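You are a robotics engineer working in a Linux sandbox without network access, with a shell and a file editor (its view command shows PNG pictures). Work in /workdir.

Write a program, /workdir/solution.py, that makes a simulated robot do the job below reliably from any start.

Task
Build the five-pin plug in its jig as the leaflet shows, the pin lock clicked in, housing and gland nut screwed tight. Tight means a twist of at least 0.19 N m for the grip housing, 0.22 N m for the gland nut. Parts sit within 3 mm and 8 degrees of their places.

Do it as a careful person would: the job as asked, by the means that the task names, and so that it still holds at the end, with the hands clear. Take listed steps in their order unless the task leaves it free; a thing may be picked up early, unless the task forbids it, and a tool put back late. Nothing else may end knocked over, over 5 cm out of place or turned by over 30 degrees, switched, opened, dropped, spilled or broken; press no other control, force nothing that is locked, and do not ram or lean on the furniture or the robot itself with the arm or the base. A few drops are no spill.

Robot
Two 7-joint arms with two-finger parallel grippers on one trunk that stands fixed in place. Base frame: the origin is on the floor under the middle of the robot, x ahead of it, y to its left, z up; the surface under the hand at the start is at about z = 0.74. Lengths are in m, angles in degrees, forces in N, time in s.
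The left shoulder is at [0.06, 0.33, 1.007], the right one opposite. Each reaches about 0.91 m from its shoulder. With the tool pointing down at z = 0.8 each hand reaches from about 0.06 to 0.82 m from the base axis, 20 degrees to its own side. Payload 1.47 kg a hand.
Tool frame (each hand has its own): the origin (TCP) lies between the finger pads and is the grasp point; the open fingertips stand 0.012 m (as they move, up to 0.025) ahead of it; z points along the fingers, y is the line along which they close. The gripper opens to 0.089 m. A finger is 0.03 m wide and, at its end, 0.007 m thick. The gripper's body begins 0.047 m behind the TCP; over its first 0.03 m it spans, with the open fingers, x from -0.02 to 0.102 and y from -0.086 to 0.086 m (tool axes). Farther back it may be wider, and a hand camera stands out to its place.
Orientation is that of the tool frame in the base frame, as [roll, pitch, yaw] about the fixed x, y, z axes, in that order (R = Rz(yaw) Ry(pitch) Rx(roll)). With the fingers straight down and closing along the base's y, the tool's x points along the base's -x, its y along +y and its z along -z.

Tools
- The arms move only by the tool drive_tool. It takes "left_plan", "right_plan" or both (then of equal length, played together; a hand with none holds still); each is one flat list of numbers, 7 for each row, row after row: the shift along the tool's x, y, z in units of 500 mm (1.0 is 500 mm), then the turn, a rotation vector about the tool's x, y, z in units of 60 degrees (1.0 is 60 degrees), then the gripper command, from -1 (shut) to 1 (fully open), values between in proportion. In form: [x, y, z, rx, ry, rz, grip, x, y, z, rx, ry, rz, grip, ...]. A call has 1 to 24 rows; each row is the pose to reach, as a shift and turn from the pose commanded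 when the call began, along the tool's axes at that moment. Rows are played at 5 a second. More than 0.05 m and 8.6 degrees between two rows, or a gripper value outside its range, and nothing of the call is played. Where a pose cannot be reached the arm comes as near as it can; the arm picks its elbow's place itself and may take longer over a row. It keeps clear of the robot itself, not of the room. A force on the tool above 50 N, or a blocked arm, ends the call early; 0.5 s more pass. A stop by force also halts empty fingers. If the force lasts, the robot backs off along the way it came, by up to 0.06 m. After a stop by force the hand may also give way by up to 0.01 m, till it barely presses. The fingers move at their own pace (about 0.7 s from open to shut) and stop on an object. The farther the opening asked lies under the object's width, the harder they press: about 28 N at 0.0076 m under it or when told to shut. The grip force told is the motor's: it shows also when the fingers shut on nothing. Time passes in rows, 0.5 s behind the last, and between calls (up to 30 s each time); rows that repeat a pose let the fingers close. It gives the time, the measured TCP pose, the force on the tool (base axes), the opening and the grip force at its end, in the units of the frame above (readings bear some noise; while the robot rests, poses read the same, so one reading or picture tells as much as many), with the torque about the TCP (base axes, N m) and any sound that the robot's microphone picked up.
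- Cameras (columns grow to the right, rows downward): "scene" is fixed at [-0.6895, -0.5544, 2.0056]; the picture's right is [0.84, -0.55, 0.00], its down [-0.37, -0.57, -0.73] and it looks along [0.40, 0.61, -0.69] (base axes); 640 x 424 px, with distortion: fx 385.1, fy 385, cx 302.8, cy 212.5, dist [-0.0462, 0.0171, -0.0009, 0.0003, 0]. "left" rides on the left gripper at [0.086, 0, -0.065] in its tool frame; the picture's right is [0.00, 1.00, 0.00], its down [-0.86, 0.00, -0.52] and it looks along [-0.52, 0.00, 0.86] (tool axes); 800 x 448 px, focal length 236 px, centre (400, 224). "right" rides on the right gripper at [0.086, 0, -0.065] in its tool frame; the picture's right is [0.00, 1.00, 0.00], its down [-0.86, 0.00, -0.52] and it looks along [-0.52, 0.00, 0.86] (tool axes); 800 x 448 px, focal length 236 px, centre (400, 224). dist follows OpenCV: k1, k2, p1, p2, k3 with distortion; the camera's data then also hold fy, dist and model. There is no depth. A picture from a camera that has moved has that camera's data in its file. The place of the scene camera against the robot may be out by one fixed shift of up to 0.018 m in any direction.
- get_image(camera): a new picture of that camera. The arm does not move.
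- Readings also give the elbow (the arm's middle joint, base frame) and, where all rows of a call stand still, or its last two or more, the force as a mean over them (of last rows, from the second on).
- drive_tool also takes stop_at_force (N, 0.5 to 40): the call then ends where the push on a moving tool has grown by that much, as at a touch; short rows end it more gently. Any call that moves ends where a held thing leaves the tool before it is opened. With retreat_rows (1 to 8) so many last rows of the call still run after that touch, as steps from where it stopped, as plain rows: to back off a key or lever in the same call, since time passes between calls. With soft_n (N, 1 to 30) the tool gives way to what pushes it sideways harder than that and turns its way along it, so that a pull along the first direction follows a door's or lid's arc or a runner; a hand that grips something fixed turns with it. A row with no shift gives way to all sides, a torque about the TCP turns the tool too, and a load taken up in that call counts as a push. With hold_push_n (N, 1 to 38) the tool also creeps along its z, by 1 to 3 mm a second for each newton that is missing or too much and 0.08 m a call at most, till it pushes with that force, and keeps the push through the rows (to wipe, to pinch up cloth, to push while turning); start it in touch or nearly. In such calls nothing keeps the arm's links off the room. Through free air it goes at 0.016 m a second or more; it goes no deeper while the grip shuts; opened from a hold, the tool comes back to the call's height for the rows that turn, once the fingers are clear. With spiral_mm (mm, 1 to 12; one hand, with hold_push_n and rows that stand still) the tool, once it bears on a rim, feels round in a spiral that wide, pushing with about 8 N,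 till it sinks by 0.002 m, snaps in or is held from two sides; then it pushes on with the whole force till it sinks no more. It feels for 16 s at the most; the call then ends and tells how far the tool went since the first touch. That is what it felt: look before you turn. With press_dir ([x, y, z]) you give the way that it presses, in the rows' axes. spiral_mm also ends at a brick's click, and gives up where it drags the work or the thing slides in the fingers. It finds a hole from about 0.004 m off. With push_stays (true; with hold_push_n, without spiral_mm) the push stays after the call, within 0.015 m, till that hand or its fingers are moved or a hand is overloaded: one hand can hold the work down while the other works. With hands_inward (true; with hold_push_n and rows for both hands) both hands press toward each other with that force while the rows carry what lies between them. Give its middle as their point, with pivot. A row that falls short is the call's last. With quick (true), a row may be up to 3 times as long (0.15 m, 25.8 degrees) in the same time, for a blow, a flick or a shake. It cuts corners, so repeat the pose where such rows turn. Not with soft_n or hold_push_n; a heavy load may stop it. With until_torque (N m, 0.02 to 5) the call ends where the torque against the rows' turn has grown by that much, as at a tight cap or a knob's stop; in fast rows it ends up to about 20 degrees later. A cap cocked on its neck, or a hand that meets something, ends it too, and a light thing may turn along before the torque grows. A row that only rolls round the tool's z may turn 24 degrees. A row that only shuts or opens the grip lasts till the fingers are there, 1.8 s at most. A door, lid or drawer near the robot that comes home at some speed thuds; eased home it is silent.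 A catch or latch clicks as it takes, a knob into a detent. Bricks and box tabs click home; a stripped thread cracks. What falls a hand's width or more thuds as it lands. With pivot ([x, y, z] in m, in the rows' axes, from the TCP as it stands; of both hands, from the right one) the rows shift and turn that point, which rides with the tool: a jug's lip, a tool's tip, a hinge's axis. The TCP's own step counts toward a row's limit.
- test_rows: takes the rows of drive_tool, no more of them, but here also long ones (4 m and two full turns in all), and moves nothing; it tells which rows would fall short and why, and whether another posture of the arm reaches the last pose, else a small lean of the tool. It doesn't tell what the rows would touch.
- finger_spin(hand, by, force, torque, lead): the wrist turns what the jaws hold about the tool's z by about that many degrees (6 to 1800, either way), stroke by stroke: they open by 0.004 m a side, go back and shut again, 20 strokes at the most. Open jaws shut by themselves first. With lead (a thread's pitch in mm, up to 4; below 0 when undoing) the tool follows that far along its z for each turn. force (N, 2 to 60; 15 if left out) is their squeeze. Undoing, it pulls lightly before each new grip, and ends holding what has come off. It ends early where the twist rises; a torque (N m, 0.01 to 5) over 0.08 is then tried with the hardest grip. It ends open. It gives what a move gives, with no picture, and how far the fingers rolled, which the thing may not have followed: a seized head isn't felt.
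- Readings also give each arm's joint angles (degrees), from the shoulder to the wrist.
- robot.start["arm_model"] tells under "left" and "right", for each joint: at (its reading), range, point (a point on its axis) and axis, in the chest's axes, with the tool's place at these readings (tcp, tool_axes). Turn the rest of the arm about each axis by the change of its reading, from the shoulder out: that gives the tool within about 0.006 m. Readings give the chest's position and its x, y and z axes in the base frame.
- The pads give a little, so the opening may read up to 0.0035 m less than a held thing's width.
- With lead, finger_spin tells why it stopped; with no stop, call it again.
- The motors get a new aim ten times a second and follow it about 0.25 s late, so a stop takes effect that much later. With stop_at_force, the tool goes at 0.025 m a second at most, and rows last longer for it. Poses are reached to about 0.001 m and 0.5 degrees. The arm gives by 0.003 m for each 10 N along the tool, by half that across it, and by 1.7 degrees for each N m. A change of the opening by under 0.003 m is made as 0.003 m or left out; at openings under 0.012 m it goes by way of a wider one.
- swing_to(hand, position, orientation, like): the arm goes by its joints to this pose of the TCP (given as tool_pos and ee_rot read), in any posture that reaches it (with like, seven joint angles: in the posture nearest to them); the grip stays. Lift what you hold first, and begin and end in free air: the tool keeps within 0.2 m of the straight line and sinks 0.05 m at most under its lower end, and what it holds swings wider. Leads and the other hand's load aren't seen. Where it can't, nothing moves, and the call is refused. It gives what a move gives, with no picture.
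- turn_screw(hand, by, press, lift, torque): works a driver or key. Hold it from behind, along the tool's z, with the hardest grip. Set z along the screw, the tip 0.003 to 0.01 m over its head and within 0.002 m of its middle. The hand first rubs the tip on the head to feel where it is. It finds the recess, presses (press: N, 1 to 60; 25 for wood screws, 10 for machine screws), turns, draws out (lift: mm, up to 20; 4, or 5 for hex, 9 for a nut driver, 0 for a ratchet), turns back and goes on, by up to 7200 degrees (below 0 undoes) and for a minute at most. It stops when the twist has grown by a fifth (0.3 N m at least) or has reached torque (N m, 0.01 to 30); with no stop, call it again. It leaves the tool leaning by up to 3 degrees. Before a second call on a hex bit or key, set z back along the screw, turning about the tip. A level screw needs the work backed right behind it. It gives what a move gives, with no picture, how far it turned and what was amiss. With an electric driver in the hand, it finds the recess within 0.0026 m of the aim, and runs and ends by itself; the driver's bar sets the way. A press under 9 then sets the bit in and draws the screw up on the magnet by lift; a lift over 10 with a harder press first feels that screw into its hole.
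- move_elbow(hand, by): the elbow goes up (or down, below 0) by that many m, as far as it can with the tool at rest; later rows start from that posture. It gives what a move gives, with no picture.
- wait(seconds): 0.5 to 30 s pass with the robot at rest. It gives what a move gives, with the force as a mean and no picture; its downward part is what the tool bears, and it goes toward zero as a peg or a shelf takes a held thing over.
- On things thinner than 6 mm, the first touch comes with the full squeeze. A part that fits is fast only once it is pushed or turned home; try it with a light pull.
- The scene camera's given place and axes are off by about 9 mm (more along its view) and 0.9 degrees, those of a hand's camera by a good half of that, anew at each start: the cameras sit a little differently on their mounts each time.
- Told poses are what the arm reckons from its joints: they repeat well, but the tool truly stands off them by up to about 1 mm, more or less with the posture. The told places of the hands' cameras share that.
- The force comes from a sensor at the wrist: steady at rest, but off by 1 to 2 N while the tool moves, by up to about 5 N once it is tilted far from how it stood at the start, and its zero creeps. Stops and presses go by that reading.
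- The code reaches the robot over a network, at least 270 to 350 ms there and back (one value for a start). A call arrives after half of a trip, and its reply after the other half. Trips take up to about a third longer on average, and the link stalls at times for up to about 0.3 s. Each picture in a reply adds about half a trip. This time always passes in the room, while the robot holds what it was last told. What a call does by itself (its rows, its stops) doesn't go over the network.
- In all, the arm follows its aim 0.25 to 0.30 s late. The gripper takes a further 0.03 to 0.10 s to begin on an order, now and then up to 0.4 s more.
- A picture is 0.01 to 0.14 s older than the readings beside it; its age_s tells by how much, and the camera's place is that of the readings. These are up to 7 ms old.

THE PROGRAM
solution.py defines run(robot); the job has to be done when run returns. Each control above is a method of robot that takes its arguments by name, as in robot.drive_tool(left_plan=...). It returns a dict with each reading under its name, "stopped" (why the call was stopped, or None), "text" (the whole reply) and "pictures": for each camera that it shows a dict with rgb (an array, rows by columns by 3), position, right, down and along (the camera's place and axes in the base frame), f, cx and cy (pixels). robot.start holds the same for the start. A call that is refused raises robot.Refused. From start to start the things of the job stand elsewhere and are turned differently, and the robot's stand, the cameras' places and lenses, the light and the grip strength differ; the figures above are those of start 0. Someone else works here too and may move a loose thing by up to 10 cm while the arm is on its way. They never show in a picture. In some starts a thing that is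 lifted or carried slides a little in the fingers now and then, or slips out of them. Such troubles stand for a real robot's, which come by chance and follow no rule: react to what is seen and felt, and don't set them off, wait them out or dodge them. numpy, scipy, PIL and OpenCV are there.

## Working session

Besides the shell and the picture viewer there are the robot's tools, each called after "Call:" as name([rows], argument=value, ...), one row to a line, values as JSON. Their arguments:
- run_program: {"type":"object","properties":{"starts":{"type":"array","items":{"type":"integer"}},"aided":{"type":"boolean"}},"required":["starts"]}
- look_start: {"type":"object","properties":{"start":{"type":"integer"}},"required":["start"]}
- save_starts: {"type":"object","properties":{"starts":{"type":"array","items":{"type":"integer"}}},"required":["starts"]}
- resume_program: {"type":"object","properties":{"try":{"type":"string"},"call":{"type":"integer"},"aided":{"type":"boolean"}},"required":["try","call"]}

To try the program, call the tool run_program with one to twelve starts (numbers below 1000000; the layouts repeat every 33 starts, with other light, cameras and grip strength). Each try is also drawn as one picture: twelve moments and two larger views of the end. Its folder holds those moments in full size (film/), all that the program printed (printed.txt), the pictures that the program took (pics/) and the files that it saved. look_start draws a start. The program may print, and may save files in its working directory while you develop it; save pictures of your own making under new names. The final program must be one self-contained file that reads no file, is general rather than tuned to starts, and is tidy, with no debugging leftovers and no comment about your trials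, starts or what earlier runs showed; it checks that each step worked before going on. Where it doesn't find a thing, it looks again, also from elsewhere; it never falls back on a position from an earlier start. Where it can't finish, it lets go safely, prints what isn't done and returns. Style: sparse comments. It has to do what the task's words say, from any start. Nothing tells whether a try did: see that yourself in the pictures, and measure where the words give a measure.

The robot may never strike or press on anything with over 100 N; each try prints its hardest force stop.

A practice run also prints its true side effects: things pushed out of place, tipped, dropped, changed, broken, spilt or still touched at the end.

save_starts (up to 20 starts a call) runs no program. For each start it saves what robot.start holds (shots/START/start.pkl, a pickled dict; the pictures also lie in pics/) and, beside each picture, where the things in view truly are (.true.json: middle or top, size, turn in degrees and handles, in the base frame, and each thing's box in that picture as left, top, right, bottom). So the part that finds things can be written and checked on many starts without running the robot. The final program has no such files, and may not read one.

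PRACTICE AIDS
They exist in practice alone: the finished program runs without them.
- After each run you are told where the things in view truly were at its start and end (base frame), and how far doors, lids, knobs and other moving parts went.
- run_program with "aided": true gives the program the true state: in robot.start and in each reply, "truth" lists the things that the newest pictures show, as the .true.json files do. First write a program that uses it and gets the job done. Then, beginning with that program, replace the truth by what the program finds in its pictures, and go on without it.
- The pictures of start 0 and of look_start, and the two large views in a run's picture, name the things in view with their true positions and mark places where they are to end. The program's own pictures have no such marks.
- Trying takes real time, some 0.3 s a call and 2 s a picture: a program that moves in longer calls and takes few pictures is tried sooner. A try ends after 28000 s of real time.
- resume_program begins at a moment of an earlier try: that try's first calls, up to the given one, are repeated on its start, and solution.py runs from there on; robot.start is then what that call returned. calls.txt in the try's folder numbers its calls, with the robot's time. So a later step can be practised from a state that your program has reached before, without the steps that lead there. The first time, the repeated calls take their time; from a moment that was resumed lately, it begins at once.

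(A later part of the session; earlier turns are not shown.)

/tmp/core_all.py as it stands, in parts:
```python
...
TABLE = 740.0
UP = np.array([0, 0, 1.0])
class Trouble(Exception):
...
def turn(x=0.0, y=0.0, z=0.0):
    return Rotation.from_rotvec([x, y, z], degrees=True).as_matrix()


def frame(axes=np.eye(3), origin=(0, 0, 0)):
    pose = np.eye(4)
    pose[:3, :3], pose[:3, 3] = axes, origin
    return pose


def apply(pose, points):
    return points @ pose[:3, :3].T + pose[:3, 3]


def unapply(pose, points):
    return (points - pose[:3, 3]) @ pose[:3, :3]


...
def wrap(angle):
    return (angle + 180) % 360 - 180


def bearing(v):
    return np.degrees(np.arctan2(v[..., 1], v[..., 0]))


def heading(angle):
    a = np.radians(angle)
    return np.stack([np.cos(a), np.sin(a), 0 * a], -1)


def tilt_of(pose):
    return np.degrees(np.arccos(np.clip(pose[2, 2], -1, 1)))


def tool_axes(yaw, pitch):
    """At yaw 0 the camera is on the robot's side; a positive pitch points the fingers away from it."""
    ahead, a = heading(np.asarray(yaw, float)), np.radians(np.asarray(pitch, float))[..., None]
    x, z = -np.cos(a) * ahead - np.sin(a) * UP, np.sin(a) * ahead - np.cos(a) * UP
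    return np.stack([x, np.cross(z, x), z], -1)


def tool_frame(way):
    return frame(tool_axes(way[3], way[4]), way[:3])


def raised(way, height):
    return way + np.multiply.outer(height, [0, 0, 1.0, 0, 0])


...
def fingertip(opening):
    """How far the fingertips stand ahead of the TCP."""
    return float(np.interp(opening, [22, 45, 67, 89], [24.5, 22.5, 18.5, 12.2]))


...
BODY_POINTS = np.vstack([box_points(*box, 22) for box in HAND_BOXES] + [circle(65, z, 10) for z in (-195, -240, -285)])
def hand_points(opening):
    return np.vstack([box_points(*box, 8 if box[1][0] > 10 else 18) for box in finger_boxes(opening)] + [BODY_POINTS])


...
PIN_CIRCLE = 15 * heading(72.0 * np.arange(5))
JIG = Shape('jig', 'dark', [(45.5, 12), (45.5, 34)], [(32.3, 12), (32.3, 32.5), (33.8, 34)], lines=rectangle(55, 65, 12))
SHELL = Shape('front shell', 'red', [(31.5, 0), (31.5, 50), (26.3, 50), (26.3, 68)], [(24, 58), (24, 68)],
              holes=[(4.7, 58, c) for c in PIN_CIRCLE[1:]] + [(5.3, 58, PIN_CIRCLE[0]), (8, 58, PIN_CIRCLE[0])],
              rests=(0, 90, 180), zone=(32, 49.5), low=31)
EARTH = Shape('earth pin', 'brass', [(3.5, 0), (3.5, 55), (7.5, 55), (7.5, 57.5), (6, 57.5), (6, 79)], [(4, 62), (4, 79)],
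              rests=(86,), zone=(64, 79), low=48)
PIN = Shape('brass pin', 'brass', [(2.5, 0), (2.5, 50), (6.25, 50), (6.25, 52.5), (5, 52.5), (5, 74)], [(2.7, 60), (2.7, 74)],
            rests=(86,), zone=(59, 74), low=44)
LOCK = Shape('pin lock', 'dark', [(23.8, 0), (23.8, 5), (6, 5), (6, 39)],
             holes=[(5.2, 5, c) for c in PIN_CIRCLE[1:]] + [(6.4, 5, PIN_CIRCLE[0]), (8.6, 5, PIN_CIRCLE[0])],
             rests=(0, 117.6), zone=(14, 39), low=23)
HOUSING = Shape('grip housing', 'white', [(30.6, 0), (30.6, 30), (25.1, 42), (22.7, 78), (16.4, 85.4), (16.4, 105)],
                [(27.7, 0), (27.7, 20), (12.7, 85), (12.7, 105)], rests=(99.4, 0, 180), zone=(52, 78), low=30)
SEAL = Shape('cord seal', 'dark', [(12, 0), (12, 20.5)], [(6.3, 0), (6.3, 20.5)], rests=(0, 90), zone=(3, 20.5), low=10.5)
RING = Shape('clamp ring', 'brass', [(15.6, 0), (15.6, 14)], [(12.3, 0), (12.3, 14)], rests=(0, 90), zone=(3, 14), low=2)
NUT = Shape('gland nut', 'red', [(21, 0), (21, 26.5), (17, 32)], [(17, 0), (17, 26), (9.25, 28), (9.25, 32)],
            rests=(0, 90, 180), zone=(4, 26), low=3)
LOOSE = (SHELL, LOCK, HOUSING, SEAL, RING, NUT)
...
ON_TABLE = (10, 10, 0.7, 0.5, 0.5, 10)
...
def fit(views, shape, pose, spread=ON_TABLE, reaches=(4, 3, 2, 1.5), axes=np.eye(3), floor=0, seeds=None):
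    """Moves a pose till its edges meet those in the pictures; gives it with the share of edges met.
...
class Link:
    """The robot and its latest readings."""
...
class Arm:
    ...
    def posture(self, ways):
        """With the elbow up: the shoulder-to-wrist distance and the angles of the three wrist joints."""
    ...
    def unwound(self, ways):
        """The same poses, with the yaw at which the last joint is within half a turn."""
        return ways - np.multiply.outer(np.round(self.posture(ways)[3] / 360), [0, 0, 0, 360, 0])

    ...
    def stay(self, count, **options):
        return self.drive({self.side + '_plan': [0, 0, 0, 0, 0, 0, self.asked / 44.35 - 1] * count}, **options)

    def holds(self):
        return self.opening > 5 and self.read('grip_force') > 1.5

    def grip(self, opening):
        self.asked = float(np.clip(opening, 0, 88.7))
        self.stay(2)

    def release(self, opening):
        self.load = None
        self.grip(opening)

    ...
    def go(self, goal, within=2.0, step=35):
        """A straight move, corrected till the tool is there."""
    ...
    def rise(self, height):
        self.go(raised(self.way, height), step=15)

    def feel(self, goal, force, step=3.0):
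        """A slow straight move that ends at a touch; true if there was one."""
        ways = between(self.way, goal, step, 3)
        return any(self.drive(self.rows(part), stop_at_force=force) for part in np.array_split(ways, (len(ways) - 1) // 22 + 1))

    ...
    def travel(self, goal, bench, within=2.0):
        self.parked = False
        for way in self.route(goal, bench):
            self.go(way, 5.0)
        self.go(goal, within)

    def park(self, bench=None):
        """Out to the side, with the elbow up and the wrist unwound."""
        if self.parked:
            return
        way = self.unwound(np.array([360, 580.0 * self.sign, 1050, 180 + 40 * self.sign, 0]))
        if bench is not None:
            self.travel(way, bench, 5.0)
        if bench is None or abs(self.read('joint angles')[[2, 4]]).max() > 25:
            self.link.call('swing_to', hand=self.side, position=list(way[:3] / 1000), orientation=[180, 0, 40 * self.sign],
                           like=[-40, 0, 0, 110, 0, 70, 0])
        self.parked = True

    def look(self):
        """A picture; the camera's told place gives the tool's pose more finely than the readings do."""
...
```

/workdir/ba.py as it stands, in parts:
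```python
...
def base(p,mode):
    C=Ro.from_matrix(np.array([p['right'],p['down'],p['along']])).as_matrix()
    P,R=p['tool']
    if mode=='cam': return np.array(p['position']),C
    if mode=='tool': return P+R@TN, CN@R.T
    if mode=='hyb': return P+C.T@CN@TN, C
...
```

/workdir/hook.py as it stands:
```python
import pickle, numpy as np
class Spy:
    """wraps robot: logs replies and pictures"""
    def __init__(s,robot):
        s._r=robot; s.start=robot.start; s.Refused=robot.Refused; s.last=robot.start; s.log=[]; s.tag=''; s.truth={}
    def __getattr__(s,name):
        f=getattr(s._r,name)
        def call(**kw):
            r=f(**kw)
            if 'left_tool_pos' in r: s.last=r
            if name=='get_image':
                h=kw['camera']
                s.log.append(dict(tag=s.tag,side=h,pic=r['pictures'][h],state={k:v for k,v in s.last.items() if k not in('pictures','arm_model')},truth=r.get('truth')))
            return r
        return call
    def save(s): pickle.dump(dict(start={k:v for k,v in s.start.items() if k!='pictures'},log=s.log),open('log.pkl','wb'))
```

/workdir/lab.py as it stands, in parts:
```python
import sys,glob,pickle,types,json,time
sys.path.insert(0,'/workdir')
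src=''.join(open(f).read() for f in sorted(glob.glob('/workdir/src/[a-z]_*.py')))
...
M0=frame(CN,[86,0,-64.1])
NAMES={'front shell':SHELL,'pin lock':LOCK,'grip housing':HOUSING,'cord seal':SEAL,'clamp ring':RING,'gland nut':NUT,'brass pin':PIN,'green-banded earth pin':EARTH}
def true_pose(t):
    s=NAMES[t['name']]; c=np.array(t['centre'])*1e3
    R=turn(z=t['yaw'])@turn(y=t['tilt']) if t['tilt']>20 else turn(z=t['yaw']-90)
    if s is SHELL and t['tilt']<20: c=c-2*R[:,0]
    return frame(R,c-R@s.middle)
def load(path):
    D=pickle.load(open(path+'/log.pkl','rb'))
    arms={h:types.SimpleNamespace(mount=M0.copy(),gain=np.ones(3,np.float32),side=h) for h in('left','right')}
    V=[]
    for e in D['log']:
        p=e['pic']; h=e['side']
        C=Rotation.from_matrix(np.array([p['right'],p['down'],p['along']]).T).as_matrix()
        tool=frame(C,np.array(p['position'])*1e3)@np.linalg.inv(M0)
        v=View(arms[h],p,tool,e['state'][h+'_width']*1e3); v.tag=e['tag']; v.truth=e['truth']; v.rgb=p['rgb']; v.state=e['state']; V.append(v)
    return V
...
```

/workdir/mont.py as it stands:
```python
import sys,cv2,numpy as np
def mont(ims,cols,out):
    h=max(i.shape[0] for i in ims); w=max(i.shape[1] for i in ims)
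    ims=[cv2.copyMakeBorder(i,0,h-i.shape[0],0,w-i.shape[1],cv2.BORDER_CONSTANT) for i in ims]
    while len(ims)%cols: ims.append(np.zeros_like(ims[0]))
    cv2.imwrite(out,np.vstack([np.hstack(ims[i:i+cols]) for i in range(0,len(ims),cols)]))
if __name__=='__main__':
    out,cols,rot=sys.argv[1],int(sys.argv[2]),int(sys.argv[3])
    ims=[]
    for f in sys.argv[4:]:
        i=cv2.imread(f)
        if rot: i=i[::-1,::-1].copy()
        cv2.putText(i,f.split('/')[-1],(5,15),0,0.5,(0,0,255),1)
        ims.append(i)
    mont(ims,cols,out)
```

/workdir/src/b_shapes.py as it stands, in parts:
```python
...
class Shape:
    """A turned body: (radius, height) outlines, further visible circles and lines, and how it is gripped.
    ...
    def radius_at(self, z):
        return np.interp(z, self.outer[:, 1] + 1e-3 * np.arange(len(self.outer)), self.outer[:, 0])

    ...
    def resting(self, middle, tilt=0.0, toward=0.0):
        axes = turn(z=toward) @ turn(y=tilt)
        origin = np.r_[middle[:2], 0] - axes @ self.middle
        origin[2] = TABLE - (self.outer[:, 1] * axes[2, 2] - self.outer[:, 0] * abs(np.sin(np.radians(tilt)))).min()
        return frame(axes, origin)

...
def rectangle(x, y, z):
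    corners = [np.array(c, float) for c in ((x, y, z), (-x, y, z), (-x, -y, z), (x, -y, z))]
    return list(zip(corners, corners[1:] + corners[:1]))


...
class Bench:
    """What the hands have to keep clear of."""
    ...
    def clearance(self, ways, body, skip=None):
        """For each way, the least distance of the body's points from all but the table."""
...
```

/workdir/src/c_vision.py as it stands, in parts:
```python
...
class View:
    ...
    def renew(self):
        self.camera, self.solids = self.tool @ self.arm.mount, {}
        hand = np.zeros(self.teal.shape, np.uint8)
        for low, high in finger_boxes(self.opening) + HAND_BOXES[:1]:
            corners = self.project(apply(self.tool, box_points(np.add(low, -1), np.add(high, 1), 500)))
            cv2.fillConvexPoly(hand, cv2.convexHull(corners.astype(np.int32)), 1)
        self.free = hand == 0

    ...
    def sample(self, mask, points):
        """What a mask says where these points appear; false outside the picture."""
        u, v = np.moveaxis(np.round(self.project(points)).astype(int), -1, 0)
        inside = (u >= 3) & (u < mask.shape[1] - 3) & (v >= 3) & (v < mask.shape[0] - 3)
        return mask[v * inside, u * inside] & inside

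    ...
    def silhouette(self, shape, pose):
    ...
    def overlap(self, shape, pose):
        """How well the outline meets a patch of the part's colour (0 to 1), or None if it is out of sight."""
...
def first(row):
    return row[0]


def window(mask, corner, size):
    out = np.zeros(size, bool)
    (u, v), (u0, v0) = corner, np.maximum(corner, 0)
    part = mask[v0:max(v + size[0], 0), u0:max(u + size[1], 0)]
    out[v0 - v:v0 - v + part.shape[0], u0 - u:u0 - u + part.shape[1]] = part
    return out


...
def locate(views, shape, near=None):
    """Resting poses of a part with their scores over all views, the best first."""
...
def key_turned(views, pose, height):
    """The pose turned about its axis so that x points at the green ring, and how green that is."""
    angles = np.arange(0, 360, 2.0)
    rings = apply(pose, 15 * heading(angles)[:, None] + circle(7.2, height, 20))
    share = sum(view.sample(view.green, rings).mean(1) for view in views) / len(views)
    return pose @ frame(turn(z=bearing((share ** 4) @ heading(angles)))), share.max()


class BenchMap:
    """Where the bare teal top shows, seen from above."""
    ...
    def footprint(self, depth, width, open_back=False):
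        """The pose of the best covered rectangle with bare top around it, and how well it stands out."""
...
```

```bash
cd /workdir/src; cat > e_plan.py <<'EOF'


# ---------------------------------------------------------------- choosing poses

YAWS = np.arange(0, 360, 10.0)
HOVER = 45.0


class Grasp:
    def __init__(self, arm, way, width, cost=0.0):
        self.arm, self.way, self.width, self.cost = arm, way, width, cost
        self.opening = min(width + (10 if width < 20 else 14), 88.7)


class Goal:
    """Where a part's foot is to go. With a key its x has to point that way; lift is the room needed above."""

    def __init__(self, foot, key=None, tilt=0.0, lift=25.0, pitch_limit=72.0):
        self.foot, self.key, self.tilt, self.lift, self.pitch_limit = foot, key, tilt, lift, pitch_limit

    def ways(self, held, yaws=YAWS):
        """The ways that bring a part, held like this, to the goal."""
        upright = np.degrees(np.arctan2(-held[0, 2], -held[2, 2]))
        pitch = min(wrap(upright - self.tilt), wrap(upright + self.tilt), key=abs)
        if self.key is not None:
            yaws = [self.key - bearing(tool_axes(0, pitch) @ held[:3, 0])]
        pitches = np.full(len(yaws), pitch)
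        return np.c_[self.foot - tool_axes(yaws, pitches) @ held[:3, 3], yaws, pitches]


def rate(arm, ways, body, bench, lifts, skip=None, least=2.5):
    """A cost for coming down to each way from above; infinite where reach or room is wanting."""
    strain = np.max([arm.strain(raised(ways, lift)) for lift in lifts], axis=0)
    cost = np.where(strain <= 1, 8 * strain ** 2 + 0.01 * abs(arm.posture(ways)[3]), np.inf)
    gap = np.full(len(ways), 20.0)
    for lift in lifts:
        alive = np.flatnonzero(np.isfinite(cost) & (gap > least))
        gap[alive] = np.minimum(gap[alive], bench.clearance(raised(ways[alive], lift), body, skip)[0])
    lowest = (tool_axes(ways[:, 3], ways[:, 4])[:, 2] @ BODY_POINTS.T).min(1) + ways[:, 2] - TABLE
    return np.where((gap > least) & (lowest > 10), cost + 0.08 * (20 - gap) ** 2, np.inf)


def grasp_ways(shape, pose, low):
    """All ways at which the pads take enough of the part, with a cost for each, and the width taken."""
    axis, tilt = pose[:3, 2], tilt_of(pose)
    z0, z1 = (max(shape.zone[0], low + 1), shape.zone[1]) if tilt < 150 else (0, min(20, shape.height - 4))
    width = 2 * shape.radius_at(np.linspace(z0, z1, 9)).max()
    choices = (YAWS, np.arange(-30, 31, 5.0)) if not 30 < tilt < 150 else \
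        (bearing(axis) + np.array([0, 180]), np.arange(-70, 71, 5.0))
    yaws, pitches = np.array(list(itertools.product(*choices))).T
    axes, tip = tool_axes(yaws, pitches), fingertip(width)
    places = apply(pose, UP * (z0 + z1) / 2) - axes[..., 2] * (tip - min((z1 - z0) / 2, 13))
    corners = axes @ np.array([[15, 0, tip], [-15, 0, tip]]).T
    if tilt < 150:
        reached = (places - pose[:3, 3]) @ axis + (axis @ corners).min(1)
        places += np.maximum(low - reached, 0)[:, None] * axis
    places[:, 2] += np.maximum(TABLE + 2 - places[:, 2] - corners[:, 2].min(1), 0)
    zone = (apply(pose, np.outer(np.linspace(z0, z1, 30), UP)) - places[:, None]) @ axes
    taken = ((abs(zone[..., 0]) < 15) & (zone[..., 2] < tip)).mean(1) * (z1 - z0)
    palm = ((apply(pose, shape.skin) - places[:, None]) @ axes)[..., 2].min(1)
    cost = np.where((taken > 4) & (palm > -38), np.maximum(10 - taken, 0) + 0.1 * abs(pitches), np.inf)
    return np.c_[places, yaws, pitches], cost, width


def choose_grasp(arms, bench, key, goals, low=2.0, pitch_cost=0.1):
    """The best grasp with which some hand can take a part and bring it to one of the goals."""
    shape, pose = bench.things[key]
    ways, fitness, width = grasp_ways(shape, pose, low)
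    best, best_goal = Grasp(None, None, width, np.inf), None
    for arm in arms:
        ways = arm.unwound(ways)
        costs = fitness + rate(arm, ways, hand_points(best.opening), bench, (0, 20, HOVER), key)
        for goal in goals:
            known = {}
            for i in np.argsort(costs):
                if costs[i] >= best.cost:
                    break
                held = np.linalg.inv(tool_frame(ways[i])) @ pose
                kind = i if goal.key is not None else tuple(np.round(held[[0, 2], 2], 1)) + (ways[i, 4],)
                if kind not in known:
                    way, cost = choose_place(arm, bench, key, held, width, goal)
                    known[kind] = cost + pitch_cost * abs(way[4])
                if costs[i] + known[kind] < best.cost:
                    best, best_goal = Grasp(arm, ways[i], width, costs[i] + known[kind]), goal
    return (best, best_goal) if best_goal else (None, None)


def choose_place(arm, bench, key, held, width, goal):
    ways = arm.unwound(goal.ways(held))
    if abs(ways[0, 4]) > goal.pitch_limit:
        return ways[0], np.inf
    costs = rate(arm, ways, hand_points(width + 12), bench, (0, goal.lift), key, least=0.5)
    costs += 0.01 * abs(ways[:, 3] - arm.way[3]) if arm.load else 0
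    return ways[costs.argmin()], costs.min()


def viewpoint(arm, bench, point, yaws, skip=None, pitch=0.0, distance=90.0):
    """A way from which the camera has a clear, close view of a point, as near as can be to one of the yaws."""
    all_yaws, pitches = np.array(list(itertools.product(YAWS, (-20, -10, 0, 10, 20, 30)))).T
    aim = np.array([8, 0, distance])
    ways = arm.unwound(np.c_[point - tool_axes(all_yaws, pitches) @ aim, all_yaws, pitches])
    sight = np.linspace(arm.mount[:3, 3], aim, 12)[:-2]
    costs = rate(arm, ways, np.vstack([hand_points(arm.opening), sight]), bench, (0,), skip, least=8)
    costs += 0.3 * abs(wrap(all_yaws[:, None] - yaws)).min(1) + 0.3 * abs(pitches - pitch) + 0.02 * abs(ways[:, 3] - arm.way[3])
    if not np.isfinite(costs.min()):
        raise Trouble(f'the {arm.side} hand has no place to look from')
    return ways[costs.argmin()]


def search_pattern(step, rings=2):
    """Offsets along the tool's level x and y, the likeliest first."""
    spots = [np.zeros(3)]
    for ring in range(1, rings + 1):
        spots += sorted(ring * step * heading(np.arange(6 * ring) * 60.0 / ring), key=lambda spot: round(abs(spot[1]), 3))
    return spots
EOF
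cat > f_job.py <<'EOF'


# ---------------------------------------------------------------- the job

SEAT = TABLE + 12
PIN_TOPS = SEAT + 82
NECK = SEAT + 155
TWIST = 0.32
RACK = Shape('rack', 'white', [(0.1, 0), (0.1, 36)], lines=rectangle(14, 78, 36))
SURVEY = ((440, 360), (620, 360), (620, 100), (440, 100))
WIDER_SURVEY = ((340, 200), (500, 560), (690, 480), (700, 230), (520, -40))


class Job:
    def __init__(self, robot):
        self.link = Link(robot)
        self.arms = [Arm(self.link, side) for side in ('left', 'right')]
        self.bench = self.map = None
        self.placed = {}

    def use(self, arm):
        for other in self.arms:
            if other is not arm:
                other.park(self.bench)
        return arm

    def nearest(self, point):
        return sorted(self.arms, key=lambda arm: np.hypot(*(point - arm.shoulder)[:2]) + arm.sign)

    # ---- finding things

    def survey(self, stops=SURVEY):
        views = []
        for arm in sorted(self.arms, key=lambda arm: arm.parked):
            self.use(arm).parked = False
            arm.grip(88.7)
            for x, y in stops:
                way = arm.unwound(np.array([x, y * arm.sign, 1030, 180, -25.0]))
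                arm.go(way, 5.0) if self.bench is None else arm.travel(way, self.bench, 5.0)
                views.append(arm.look())
            if self.bench is None:
                arm.go(arm.unwound(np.array([440, 400 * arm.sign, 1050, 180, 0.0])), 5.0)
        return views

    def chart(self, views):
        self.map = BenchMap(views)
        (jig, a), (rack, b), (leaflet, c) = (self.map.footprint(110, 130), self.map.footprint(38, 196),
                                             self.map.footprint(50, 420, open_back=True))
        if min(a, b, c) < 0.5:
            raise Trouble('the jig, the pin rack or the leaflet was not found')
        self.bench = Bench(jig, rack, leaflet @ frame(origin=(-27, 0, 0)))
        for slot in range(5):
            self.bench.things[slot] = EARTH, self.in_slot(slot)

    def in_slot(self, slot):
        return self.bench.rack @ frame(origin=(0, 30 * (slot - 2), 6))

    def calibrate(self, arm):
        """Solves for the camera's true mount and the jig's place, as this arm reckons it."""
        self.use(arm)
        jig, views, seeds = self.bench.jig, [], []
        azimuth = bearing(jig[:3, 3] - arm.shoulder)
        for roll, pitch, distance in ((-30, 20, 110), (-105, 0, 90), (-180, -20, 110), (-180, 0, 150), (-255, 0, 90), (-330, 0, 100)):
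            arm.travel(viewpoint(arm, self.bench, jig[:3, 3] + 34 * UP, [azimuth + roll], pitch=pitch, distance=distance),
                       self.bench, 5.0)
            view = arm.look()
            starts = [jig] + [frame(jig[:3, :3], pose[:3, 3]) for _, pose in locate([view], JIG, jig[:3, 3])[:2]]
            seed, share = max((fit([view], JIG, start, (10, 10, 10, 1, 1, 10), (8, 6, 4, 3, 2)) for start in starts),
                              key=lambda result: result[1])
            if share > 0.45:
                views.append(view)
                seeds.append(seed)
        arm.jig, share = fit(views, JIG, jig, (10, 10, 0.7, 0.1, 0.1, 10), (2, 2, 1.5, 1.5), seeds=seeds) if len(views) > 3 else (jig, 0)
        if share < 0.5:
            raise Trouble(f'the {arm.side} camera could not be calibrated on the jig')

    def get_ready(self):
        self.bench = None
        for arm in sorted(self.arms, key=lambda arm: -arm.sign * arm.pose[1, 3]):
            arm.park()
        views = self.survey()
        self.chart(views)
        for arm in self.arms[::-1]:
            self.calibrate(arm)
        for view in views:
            view.renew()
        self.chart(views)
        self.bench.jig = frame(self.arms[0].jig[:3, :3], np.mean([arm.jig[:3, 3] for arm in self.arms], axis=0))
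        for shape in LOOSE:
            self.note(views, shape.name, shape)

    def candidates(self, views, key, shape, near=None):
        """Likely poses of a part, leaving out the places of other things."""
        found = []
        for score, pose in locate(views, shape, near):
            middle = apply(pose, shape.middle)
            gap = self.bench.clearance(np.r_[middle, 0, 0][None], np.zeros((1, 3)), key)[0][0]
            if score > 0.5 and gap > 0:
                found.append((score, pose))
        return found

    def note(self, views, key, shape):
        found = self.candidates(views, key, shape)
        if found:
            score, pose = max(found, key=lambda row: row[0] + 0.06 * (abs(tilt_of(row[1]) - shape.rests[0]) < 1))
            self.bench.things[key] = shape, pose
        return bool(found)

    def search(self, key, shape):
        self.bench.things.pop(key, None)
        views = []
        for stops in (SURVEY, WIDER_SURVEY):
            views += self.survey(stops)
            self.map = BenchMap(views)
            for other in LOOSE:
                if other.name != key and other.name not in self.placed:
                    self.note(views, other.name, other)
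            if self.note(views, key, shape):
                return
        raise Trouble(f'the {shape.name} was not found')

    def inspect(self, view, key):
        """Finds a loose part in a close view; true if it is there."""
        shape, believed = self.bench.things[key]
        if self.racked(key):
            pose, share = fit([view], shape, believed, (2, 2, 0.7, 0.7, 0.7, 0.1), (3, 2, 1.5), floor=TABLE + 40)
            found = view.sample(view.masks['brass'][0], apply(pose, np.outer(np.linspace(*shape.zone, 9), UP))).mean() > 0.5
        else:
            results = [(0.0, believed)]
            starts = [believed] + [pose for _, pose in self.candidates([view], key, shape, believed[:3, 3])[:5]]
            for start in starts:
                pose, share = self.refine([view], shape, start)
                results.append((share + (view.overlap(shape, pose) or 0) + 0.05 * (abs(tilt_of(pose) - tilt_of(believed)) < 10), pose))
            score, pose = max(results, key=first)
            found = score > 1.05
        if found:
            self.bench.things[key] = shape, pose
        return found

    def racked(self, key):
        shape, pose = self.bench.things[key]
        return shape in (PIN, EARTH) and tilt_of(pose) < 20

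    def refine(self, views, shape, pose):
        if shape.holes and tilt_of(pose) < 20:
            pose, _ = key_turned(views, pose, shape.holes[0][1])
        return fit(views, shape, pose)

    # ---- taking and putting down

    def pick(self, key, plan):
        """Takes a part with the grasp that plan chooses; gives the arm and the goal, or None if it has to be found anew."""
        shape, pose = self.bench.things[key]
        grasp, goal = plan(self.arms)
        arm = self.use(grasp.arm)
        arm.grip(max(grasp.opening, 60))
        top = apply(pose, UP * np.mean(shape.zone))
        arm.travel(viewpoint(arm, self.bench, top, grasp.way[3] + np.array([-70, 70]), key, distance=100), self.bench, 5.0)
        views = [arm.look()]
        if not self.inspect(views[0], key):
            self.search(key, shape)
            return None
        moved = self.bench.things[key][1]
        if np.linalg.norm(moved[:3, 3] - pose[:3, 3]) > 15 or abs(tilt_of(moved) - tilt_of(pose)) > 20:
            return None
        grasp, goal = plan([arm])
        pose = moved
        held = np.linalg.inv(tool_frame(grasp.way)) @ pose
        arm.grip(grasp.opening)
        arm.travel(raised(grasp.way, HOVER), self.bench)
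        views.append(arm.look())
        floor = TABLE + 40 * self.racked(key)
        pose, share = fit(views, shape, pose, (3, 3, 1, 0.7, 0.7, 3), (3, 2, 1.5), floor=floor)
        if fit(views[1:], shape, pose, (0.01,) * 6, (1.5,), floor=floor)[1] < 0.25:
            return None
        self.bench.things[key] = shape, pose
        way = grasp.way.copy()
        way[3] += wrap(bearing(pose[:3, 2]) - bearing(moved[:3, 2])) if 30 < tilt_of(pose) < 150 else 0
        way[:3] += apply(pose, UP * np.mean(shape.zone)) - apply(moved, UP * np.mean(shape.zone))
        arm.go(raised(way, HOVER), 0.6)
        if arm.feel(way, 6, 5) and arm.way[2] > way[2] + 3:
            raise Trouble(f'the fingers met something above the {shape.name}')
        tool = arm.pose
        arm.grip(grasp.width - 1.6 if shape is SEAL else grasp.width - 10)
        if not arm.holds() or abs(arm.opening - grasp.width) > 4:
            raise Trouble(f'the {shape.name} was not gripped')
        held = np.linalg.inv(tool) @ pose
        held[1, 3] -= apply(held, UP * np.mean(shape.zone))[1]
        racked = self.racked(key)
        del self.bench.things[key]
        arm.load = shape, held
        arm.go(raised(way, HOVER if racked else 30), step=10)
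        return arm, goal

    def in_hand(self, arm, view):
        """Follows a slide of the held part; true if it has slid."""
        shape, held = arm.load
        pose = view.tool @ held
        _, share = fit([view], shape, pose, (0.4, 0.4, 0.4, 0.3, 0.3, 0.3), (1.5, 1.5), view.tool[:3, :3])
        best = share + 0.12, None
        for x, z in ((0, 0), (0, 5), (4, 0), (-4, 0)):
            start = view.tool @ frame(origin=(x, 0, z)) @ held
            moved, met = fit([view], shape, start, (3, 0.4, 4, 0.3, 4, 0.3), (5, 3, 2, 1.5), view.tool[:3, :3])
            best = max(best, (met, moved), key=first)
        if best[1] is not None:
            arm.load = shape, np.linalg.inv(view.tool) @ best[1]
        return best[1] is not None

    def free_spots(self, near):
        """Bare places on the bench that the arms reach with ease, the handiest first."""
        spots = self.map.grid[::5, ::5].reshape(-1, 3)
        room = cv2.distanceTransform((self.map.bare > 0.9).astype(np.uint8), cv2.DIST_L2, 5)[::5, ::5].ravel() * self.map.CELL
        for shape, pose in self.bench.things.values():
            room = np.minimum(room, shape.distance(unapply(pose, spots)))
        ways = np.c_[spots + 50 * UP, np.full(len(spots), -180.0), np.zeros(len(spots))]
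        main = self.nearest(self.bench.jig[:3, 3])[0]
        cost = np.hypot(*(spots - near)[:, :2].T) + 8 * np.maximum(95 - room, 0) + 3 * np.maximum(430 - spots[:, 0], 0)
        cost += 3 * np.maximum(main.posture(ways)[0] - 540, 0) + 3 * np.maximum(self.nearest(near)[0].posture(ways)[0] - 540, 0)
        chosen = []
        for spot in spots[np.argsort(cost + 1e4 * (room < 50))[:300]]:
            if all(np.linalg.norm(spot - other) > 70 for other in chosen):
                chosen.append(spot)
        return chosen[:3]

    def put_down(self, arm, key, goal):
        shape = arm.load[0]
        way, cost = choose_place(arm, self.bench, key, arm.load[1], arm.opening, goal)
        if not np.isfinite(cost):
            raise Trouble(f'no room to put the {shape.name} down')
        arm.travel(raised(way, 25), self.bench)
        self.in_hand(arm, arm.look())
        way = goal.ways(arm.load[1], [way[3]])[0]
        arm.go(raised(way, 15))
        arm.feel(raised(way, -8), 3)
        pose = arm.pose @ arm.load[1]
        arm.release(arm.opening + 12)
        axis = pose[:3, 2] if goal.tilt else pose[:3, 0]
        self.bench.things[key] = shape, shape.resting(apply(pose, shape.middle), goal.tilt, bearing(axis))
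        self.withdraw(arm)

    def withdraw(self, arm, distance=45.0):
        way = arm.way
        arm.go(way - distance * np.r_[tool_axes(*way[3:])[:, 2], 0, 0], 3.0, 15)

    def fetch(self, key, shape, goal):
        """Gets a part into a hand that can put it into the plug, putting it down in between if need be."""
        def plan(arms):
            pose = self.bench.things[key][1]
            direct = None, None
            if tilt_of(pose) < 20 or shape in (PIN, EARTH):
                direct = choose_grasp(arms, self.bench, key, [goal], shape.low, 1.0)
            if direct[0] and (direct[0].cost < 45 or key in moved or shape in (PIN, EARTH)):
                return direct
            lying = [tilt for tilt in shape.rests if tilt % 180][0]
            for tilt in (lying,) if shape in (PIN, EARTH) else (0, lying)[:1 + (tilt_of(pose) > 20)]:
                goals = [Goal(spot + UP * (shape.resting(spot, tilt)[2, 3] - TABLE), tilt=tilt) for spot in self.free_spots(pose[:3, 3])]
                for spot in goals:
                    choice = choose_grasp(arms, self.bench, key, [spot])
                    if choice[0]:
                        return choice
            if direct[0]:
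                return direct
            raise Trouble(f'the {shape.name} cannot be reached')

        moved = set()
        for _ in range(8):
            if key not in self.bench.things:
                self.search(key, shape)
            taken = self.pick(key, plan)
            if taken and taken[1] is goal:
                return taken[0]
            if taken:
                self.put_down(taken[0], key, taken[1])
                moved.add(key)
        raise Trouble(f'the {shape.name} could not be taken')

    # ---- putting in

    def seen_by(self, arm, name):
        return arm.jig @ self.placed[name]

    def examine(self, arm, shape, pose, height, spread, yaws=(-70, 70), floor=0):
        """Looks at a part of the plug from two sides."""
        self.use(arm).grip(70)
        views = []
        for yaw in yaws:
            point = np.r_[pose[:2, 3], height]
            arm.travel(viewpoint(arm, self.bench, point, [bearing(point - arm.shoulder) + 180 + yaw], distance=75), self.bench, 5.0)
            views.append(arm.look())
        return fit(views, shape, pose, spread, floor=floor) + (views,)

    def settle(self, key, shape, pose, arm):
        self.placed[key] = np.linalg.inv(arm.jig) @ pose
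        self.bench.things[key] = shape, self.bench.jig @ self.placed[key]

    def insert(self, key, shape, base, spot, clear, entry, home, force, step, keyed=False, stop=None):
        """Lowers a part onto a spot of the base, trying around it while it stands on the rim.

        clear, entry and home are heights of its foot: above all, on the rim, and in place.
        """
        def base_pose(arm):
            return arm.jig if base is JIG else self.seen_by(arm, base.name)

        def goal_on(pose, z):
            turned = bearing(pose[:3, 0]) + (180 if base is JIG else 0)
            return Goal(np.r_[apply(pose, spot)[:2], z], turned if keyed else None, lift=clear + 8 - z, pitch_limit=62)

        lowest = max(home, PIN_TOPS + 3 - shape.low) if shape in (PIN, EARTH) else home
        arm = self.fetch(key, shape, goal_on(base_pose(self.arms[0]), lowest))
        pose = base_pose(arm)
        way, cost = choose_place(arm, self.bench, key, arm.load[1], arm.opening, goal_on(pose, lowest))
        if not np.isfinite(cost):
            raise Trouble(f'the {shape.name} cannot be put in with this grasp')
        arm.travel(raised(way, clear + 14 - lowest), self.bench)
        view = arm.look()
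        self.in_hand(arm, view)
        patch, corner = view.silhouette(shape, view.tool @ arm.load[1])
        view.free &= ~window(cv2.dilate(patch, np.ones((7, 7))) > 0, -corner, view.free.shape)
        seen, share = fit([view], base, pose, (0.7, 0.7, 0.3, 0.1, 0.1, 0.1), (2, 1.5), floor=0 if base is JIG else TABLE + 36)
        pose = seen if share > 0.35 else pose
        aim = goal_on(pose, home).ways(arm.load[1], [way[3]])[0]
        aim[3] = way[3] + wrap(aim[3] - way[3])
        if shape in (PIN, EARTH):
            depth = max(0, PIN_TOPS + 2.5 - apply(tool_frame(aim), hand_points(arm.opening))[:, 2].min())
        else:
            depth = -3
        arm.go(raised(aim, clear + 5 - home), 1.0)
        for i, offset in enumerate(search_pattern(step)):
            way = aim + np.r_[turn(z=aim[3]) @ offset, (0, 2.5, -2.5)[i % 3] * keyed, 0]
            if i == 0 and arm.feel(raised(way, entry + 4 - home), force, 5):
                raise Trouble(f'the {shape.name} met something on its way down')
            arm.go(raised(way, entry + 3 - home), 0.4)
            arm.feel(raised(way, depth), force, 2.5)
            foot = home + arm.way[2] - aim[2]
            if foot < entry - 3.5 and foot > home + max(depth, 0) + 4:
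                arm.feel(raised(way, depth), force + 4, 2.5)
                foot = home + arm.way[2] - aim[2]
            if foot < home + max(depth, 0) + 4:
                return arm, frame(pose[:3, :3], np.r_[apply(pose, spot)[:2], home])
            arm.rise(entry + 3 - foot)
        raise Trouble(f'the {shape.name} does not go in')

    def let_go(self, arm, key, pose):
        shape = arm.load[0]
        arm.release(arm.opening + 10)
        self.settle(key, shape, pose, arm)
        self.withdraw(arm, 25)

    def over_plug(self, z, opening, lift):
        """Brings the nearer hand over the plug's axis, as upright as its reach allows, ready to come down to z."""
        arm = self.use(self.nearest(self.bench.jig[:3, 3])[0])
        arm.grip(opening)
        axis = self.seen_by(arm, HOUSING.name if HOUSING.name in self.placed else SHELL.name)[:2, 3]
        yaw = bearing(np.r_[axis, 0] - arm.shoulder) + 180

        def upright(height):
            ways = arm.unwound(np.array([[*axis, height, yaw, -lean] for lean in np.arange(0, 15, 0.5)]))
            return ways[np.argmax(arm.strain(ways) <= 1)]

        arm.travel(upright(z + lift), self.bench, 0.6)
        return arm, upright(z)

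    def press(self, top, forces):
        """Presses on the top of the plug with shut fingers; gives the height that it has then and what was heard."""
        arm, way = self.over_plug(top + fingertip(0) - 8, 0, 28)
        if not arm.feel(way, 3):
            raise Trouble('nothing stands where the fingers were to press')
        heard = ''
        for force in forces:
            arm.stay(6, hold_push_n=force)
            heard += self.link.state.get('heard', '')
            if 'snap' in heard or 'click' in heard:
                break
        arm.go(raised(way, 24), 1.0, 15)
        arm.feel(way, 3, 2)
        height = arm.way[2] - fingertip(0)
        arm.go(raised(way, 28), 2.0, 15)
        return height, heard

    def screw(self, shape, z, lead, lift):
        """Turns a part down its thread till it holds the twist."""
        for _ in range(8):
            arm, way = self.over_plug(z, 2 * shape.radius_at(np.mean(shape.zone)) + 18, lift)
            if arm.feel(way, 6, 5):
                raise Trouble(f'the fingers met something beside the {shape.name}')
            reply = self.link.call('finger_spin', hand=arm.side, by=720, lead=lead, torque=TWIST)
            arm.asked = arm.opening
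            self.withdraw(arm, 10)
            if 'twist' in (reply['stopped'] or ''):
                return arm
        raise Trouble(f'the {shape.name} does not get tight')

    # ---- the leaflet's steps

    def seat_shell(self):
        arm, pose = self.insert(SHELL.name, SHELL, JIG, np.zeros(3), TABLE + 34, TABLE + 34, SEAT, 6, 1.5, keyed=True)
        self.let_go(arm, SHELL.name, pose @ frame(turn(z=180)))

    def check_shell(self):
        arm = self.nearest(self.bench.rack[:3, 3])[0]
        expected = self.seen_by(arm, SHELL.name)
        pose, share, views = self.examine(arm, SHELL, expected, SEAT + 60, (2, 2, 1, 0.3, 0.3, 4), floor=TABLE + 36)
        turned, green = key_turned(views, pose, 58)
        if share < 0.4 or abs(pose[2, 3] - SEAT) > 2.5 or abs(wrap(bearing(turned[:3, 0]) - bearing(expected[:3, 0]))) > 12:
            raise Trouble('the front shell does not sit right in the jig')
        self.settle(SHELL.name, SHELL, pose, arm)

    def sort_pins(self):
        """Finds the rack exactly and tells which slot holds the earth pin."""
        arm = self.nearest(self.bench.rack[:3, 3])[0]
        rack = self.bench.rack
        _, _, views = self.examine(arm, RACK, rack, TABLE + 75, ON_TABLE, (-150, -60))
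        starts = [rack @ frame(origin=(x, y, 0)) for x in (0, -5, 5) for y in (0, -6, 6)]
        self.bench.rack, share = max((fit(views, RACK, start, reaches=(5, 3, 2, 1.5)) for start in starts), key=lambda row: row[1])
        if share < 0.4:
            raise Trouble('the pin rack was not made out')
        greens = []
        for slot in range(5):
            band = apply(self.in_slot(slot), np.outer(np.linspace(63, 74, 8), UP))
            greens.append(sum(view.sample(view.image[..., 1] > 2 * view.image[..., 0], band).mean() for view in views))
        self.earth = int(np.argmax(greens))
        for slot in range(5):
            self.bench.things[slot] = EARTH if slot == self.earth else PIN, self.in_slot(slot)

    def set_pin(self, hole):
        slot = ([self.earth] + [slot for slot in range(5) if slot != self.earth])[hole]
        shape = PIN if hole else EARTH
        arm, pose = self.insert(slot, shape, SHELL, PIN_CIRCLE[hole] + 58 * UP, PIN_TOPS, SEAT + 58, PIN_TOPS - shape.height, 4, 2.0)
        self.let_go(arm, slot, pose)

    def set_lock(self):
        arm, pose = self.insert(LOCK.name, LOCK, SHELL, 60 * UP, PIN_TOPS, PIN_TOPS, SEAT + 62, 6, 1.2, keyed=True)
        self.let_go(arm, LOCK.name, pose)

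    def click_lock(self):
        height, heard = self.press(SEAT + 101, (14, 20, 25, 30))
        if not heard:
            raise Trouble('the pin lock did not click')

    def set_housing(self):
        arm, pose = self.insert(HOUSING.name, HOUSING, SHELL, 60 * UP, SEAT + 101, SEAT + 68, SEAT + 58, 5, 1.5)
        self.let_go(arm, HOUSING.name, pose)

    def tighten_housing(self):
        arm = self.screw(HOUSING, SEAT + 132, 4, 60)
        pose = self.seen_by(arm, HOUSING.name)
        pose[2, 3] = NECK - HOUSING.height
        self.settle(HOUSING.name, HOUSING, pose, arm)
        pose, share, _ = self.examine(arm, HOUSING, pose, NECK - 10, (2, 2, 3, 0.3, 0.3, 0.1))
        if share < 0.3 or abs(pose[2, 3] + HOUSING.height - NECK) > 2.5:
            raise Trouble('the grip housing is not down on the shell')
        self.settle(HOUSING.name, HOUSING, pose, arm)

    def set_seal(self):
        arm, pose = self.insert(SEAL.name, SEAL, HOUSING, 105 * UP, NECK, NECK, NECK - 10, 3, 1.0)
        self.let_go(arm, SEAL.name, pose)

    def set_ring(self):
        arm, pose = self.insert(RING.name, RING, HOUSING, 105 * UP, NECK + 11, NECK + 11, NECK, 3, 0.8)
        self.let_go(arm, RING.name, pose)

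    def set_nut(self):
        arm, pose = self.insert(NUT.name, NUT, HOUSING, 105 * UP, NECK + 14, NECK + 13, NECK - 2, 4, 1.5)
        self.let_go(arm, NUT.name, pose)

    def tighten_nut(self):
        self.screw(NUT, NECK + 8, 3, 45)

    def steps(self):
        pins = [(f'pin {hole + 1} of 5', lambda hole=hole: self.set_pin(hole)) for hole in range(5)]
        return [('finding the things', self.get_ready), ('front shell', self.seat_shell), ('check of the shell', self.check_shell),
                ('finding the pins', self.sort_pins), *pins, ('pin lock', self.set_lock), ('click of the lock', self.click_lock),
                ('grip housing', self.set_housing), ('tightening the housing', self.tighten_housing), ('cord seal', self.set_seal),
                ('clamp ring', self.set_ring), ('gland nut', self.set_nut), ('tightening the nut', self.tighten_nut)]

    def recover(self):
        """Frees the hands after a mishap."""
        for arm in self.arms:
            if arm.parked:
                continue
            load, arm.load = arm.load, None
            arm.rise(30)
            arm.grip(60)

    def run(self):
        steps = self.steps()
        for done, (name, step) in enumerate(steps):
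            for attempt in range(3):
                try:
                    step()
                    break
                except Trouble as trouble:
                    print(f'{name}: {trouble}')
                    self.recover()
            else:
                print('Not done:', ', '.join(name for name, _ in steps[done:]))
                break
        for arm in self.arms:
            arm.park(self.bench)


def run(robot):
    Job(robot).run()
EOF
cat > /workdir/devrun.py <<'EOF'
"""dev wrapper: runs the core with logging"""
import sys,time,traceback,pickle
sys.path.insert(0,'/workdir')
import lab
from lab import *
from hook import Spy
LOG=open('dev.txt','w',buffering=1)
def log(*a): print(*a,file=LOG)
def run(robot,patch=None):
    spy=Spy(robot); job=Job(spy)
    def tnow(): return spy.last['time']
    lab.print=lambda *a:(log('!!!',*a),print(*a))
    def truth_err(shape,pose):
        tr=spy.log[-1]['truth'] if spy.log else None
        if not tr: return ''
        c=[(np.linalg.norm(apply(true_pose(t),shape.middle)-apply(pose,shape.middle)),t) for t in tr if t['name']==shape.name]
        if not c: return 'no truth'
        t=min(c,key=first)[1]; tp=true_pose(t)
        k=wrap(bearing(pose[:3,0])-bearing(tp[:3,0])) if shape.holes and t['tilt']<20 else wrap(bearing(pose[:3,2])-t['yaw']) if 30<t['tilt']<150 else 0
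        return f"err{np.round(apply(pose,shape.middle)-apply(tp,shape.middle),1)} key{k:.1f} truetilt {t['tilt']}"
    oc=Link.call
    def call(s,control,**kw):
        r=oc(s,control,**kw)
        if control!='get_image':
            h=kw.get('hand') or ('left' if 'left_plan' in kw else 'right')
            opts={k:v for k,v in kw.items() if not k.endswith('_plan') and k not in('hand','position','orientation','like')}
            extra={k:v for k,v in r.items() if not k.startswith(('left','right','chest')) and k not in('text','time','truth','pictures','stopped')}
            a=job.arms[h=='right']
            log(f"      . t{r['time']} {h[0]} {control[:5]} n{len(kw.get(h+'_plan',[]))//7} {opts or ''} {np.round(a.way,1)} F{r[h+'_force']} Mz{r[h+'_moment'][2]} w{a.opening:.1f} g{r[h+'_grip_force']} q{[round(x) for x in r[h+'_joint angles']]} {extra or ''} {(r['stopped'] or '')[:110]}")
        return r
    Link.call=call
    of=lab.fit
    def fit_(views,shape,pose,*a,**kw):
        p,s=of(views,shape,pose,*a,**kw)
        log(f"    fit {shape.name} v{len(views)} #{len(spy.log)-1} share {s:.2f} at {np.round(p[:3,3],1)} moved {np.round(apply(p,shape.middle)-apply(pose,shape.middle),1)} tilt {tilt_of(p):.1f} x{bearing(p[:3,0]):.1f}",truth_err(shape,p) if shape.name in NAMES else '')
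        spy.log[-1].setdefault('fits',[]).append((shape.name,p,s,views[-1].camera,len(views)))
        return p,s
    lab.fit=fit_
    def trace(cls,name,show=lambda *a,**k:''):
        f=getattr(cls,name)
        def g(s,*a,**k):
            log(f"  > t{tnow()} {name} {show(s,*a,**k)}"); spy.tag=name
            return f(s,*a,**k)
        setattr(cls,name,g)
    for n in ('survey','calibrate','search','press','screw','check_shell','sort_pins','recover','in_hand','examine'): trace(Job,n)
    trace(Job,'pick',lambda s,key,plan:f"{key} {np.round(s.bench.things[key][1][:3,3])} tilt {tilt_of(s.bench.things[key][1]):.0f}")
    trace(Job,'put_down',lambda s,arm,key,goal:f"{key} {np.round(goal.foot)} tilt {goal.tilt}")
    trace(Job,'insert',lambda s,key,*a,**k:f"=========== {key}")
    og=lab.choose_grasp
    def cg(arms,bench,key,goals,*a,**k):
        t=time.time(); g,goal=og(arms,bench,key,goals,*a,**k)
        log(f"    grasp {key}:",g and (g.arm.side,np.round(g.way,1),round(g.cost,1),np.round(goal.foot),goal.tilt),f'{time.time()-t:.1f}s')
        return g,goal
    lab.choose_grasp=cg
    if patch: patch(job,spy,log)
    t0=time.time()
    try: job.run()
    except Exception: log(traceback.format_exc()); print(traceback.format_exc()[-600:])
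    for a in job.arms:
        d=np.linalg.inv(a.told_mount)@a.mount; log('mount',a.side,d[:3,3],Rotation.from_matrix(d[:3,:3]).as_rotvec(degrees=True),np.median(a.offsets[:12],axis=0) if a.offsets else '')
    log('real',round(time.time()-t0))
    for e in spy.log: e['mount']=job.arms[e['side']=='right'].mount; e['offset']=np.median(job.arms[e['side']=='right'].offsets[:12],axis=0)
    spy.save()
EOF
cd /workdir; cat > solution.py <<'EOF'
import sys; sys.path.insert(0,'/workdir')
import devrun
def run(robot): devrun.run(robot)
EOF
python -c "import lab"
```

```text
(no output)
```

Call:
run_program(starts=[2], aided=true)

```text
start 2: the program ran to its end; ended at 980 s after 557 calls; force stops 0; side effects: none; picture: runs/015_start2/film.png
truly, at the start (base frame, m): front shell middle [0.49, 0.266, 0.774], turned 89.0 degrees; brass pin middle [0.7, 0.32, 0.783], turned -90.0 degrees; brass pin middle [0.7, 0.29, 0.783], turned -90.0 degrees; green-banded earth pin middle [0.7, 0.26, 0.785], turned -90.0 degrees; brass pin middle [0.7, 0.23, 0.783], turned -90.0 degrees; brass pin middle [0.7, 0.2, 0.783], turned -90.0 degrees; cord seal middle [0.528, 0.014, 0.75], turned 87.0 degrees; clamp ring middle [0.519, -0.122, 0.747], turned -135.0 degrees; pin lock middle [0.595, -0.211, 0.76], turned 35.0 degrees; grip housing middle [0.678, -0.062, 0.766], turned 21.0 degrees; gland nut middle [0.719, 0.08, 0.756], turned 155.0 degrees
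truly, at the end (base frame, m): front shell middle [0.628, 0.05, 0.786], turned -90.0 degrees; cord seal middle [0.632, 0.049, 0.912], turned 85.0 degrees; clamp ring middle [0.628, 0.053, 0.926], turned -125.0 degrees; grip housing middle [0.63, 0.05, 0.855], turned -179.0 degrees; gland nut middle [0.719, 0.08, 0.756], turned 155.0 degrees; scrap tray middle [0.64, -0.63, 0.755], turned -90.0 degrees
clamp ring: the clamp ring does not go in
clamp ring: the clamp ring was not found
clamp ring: the clamp ring was not found
Not done: clamp ring, gland nut, tightening the nut
```

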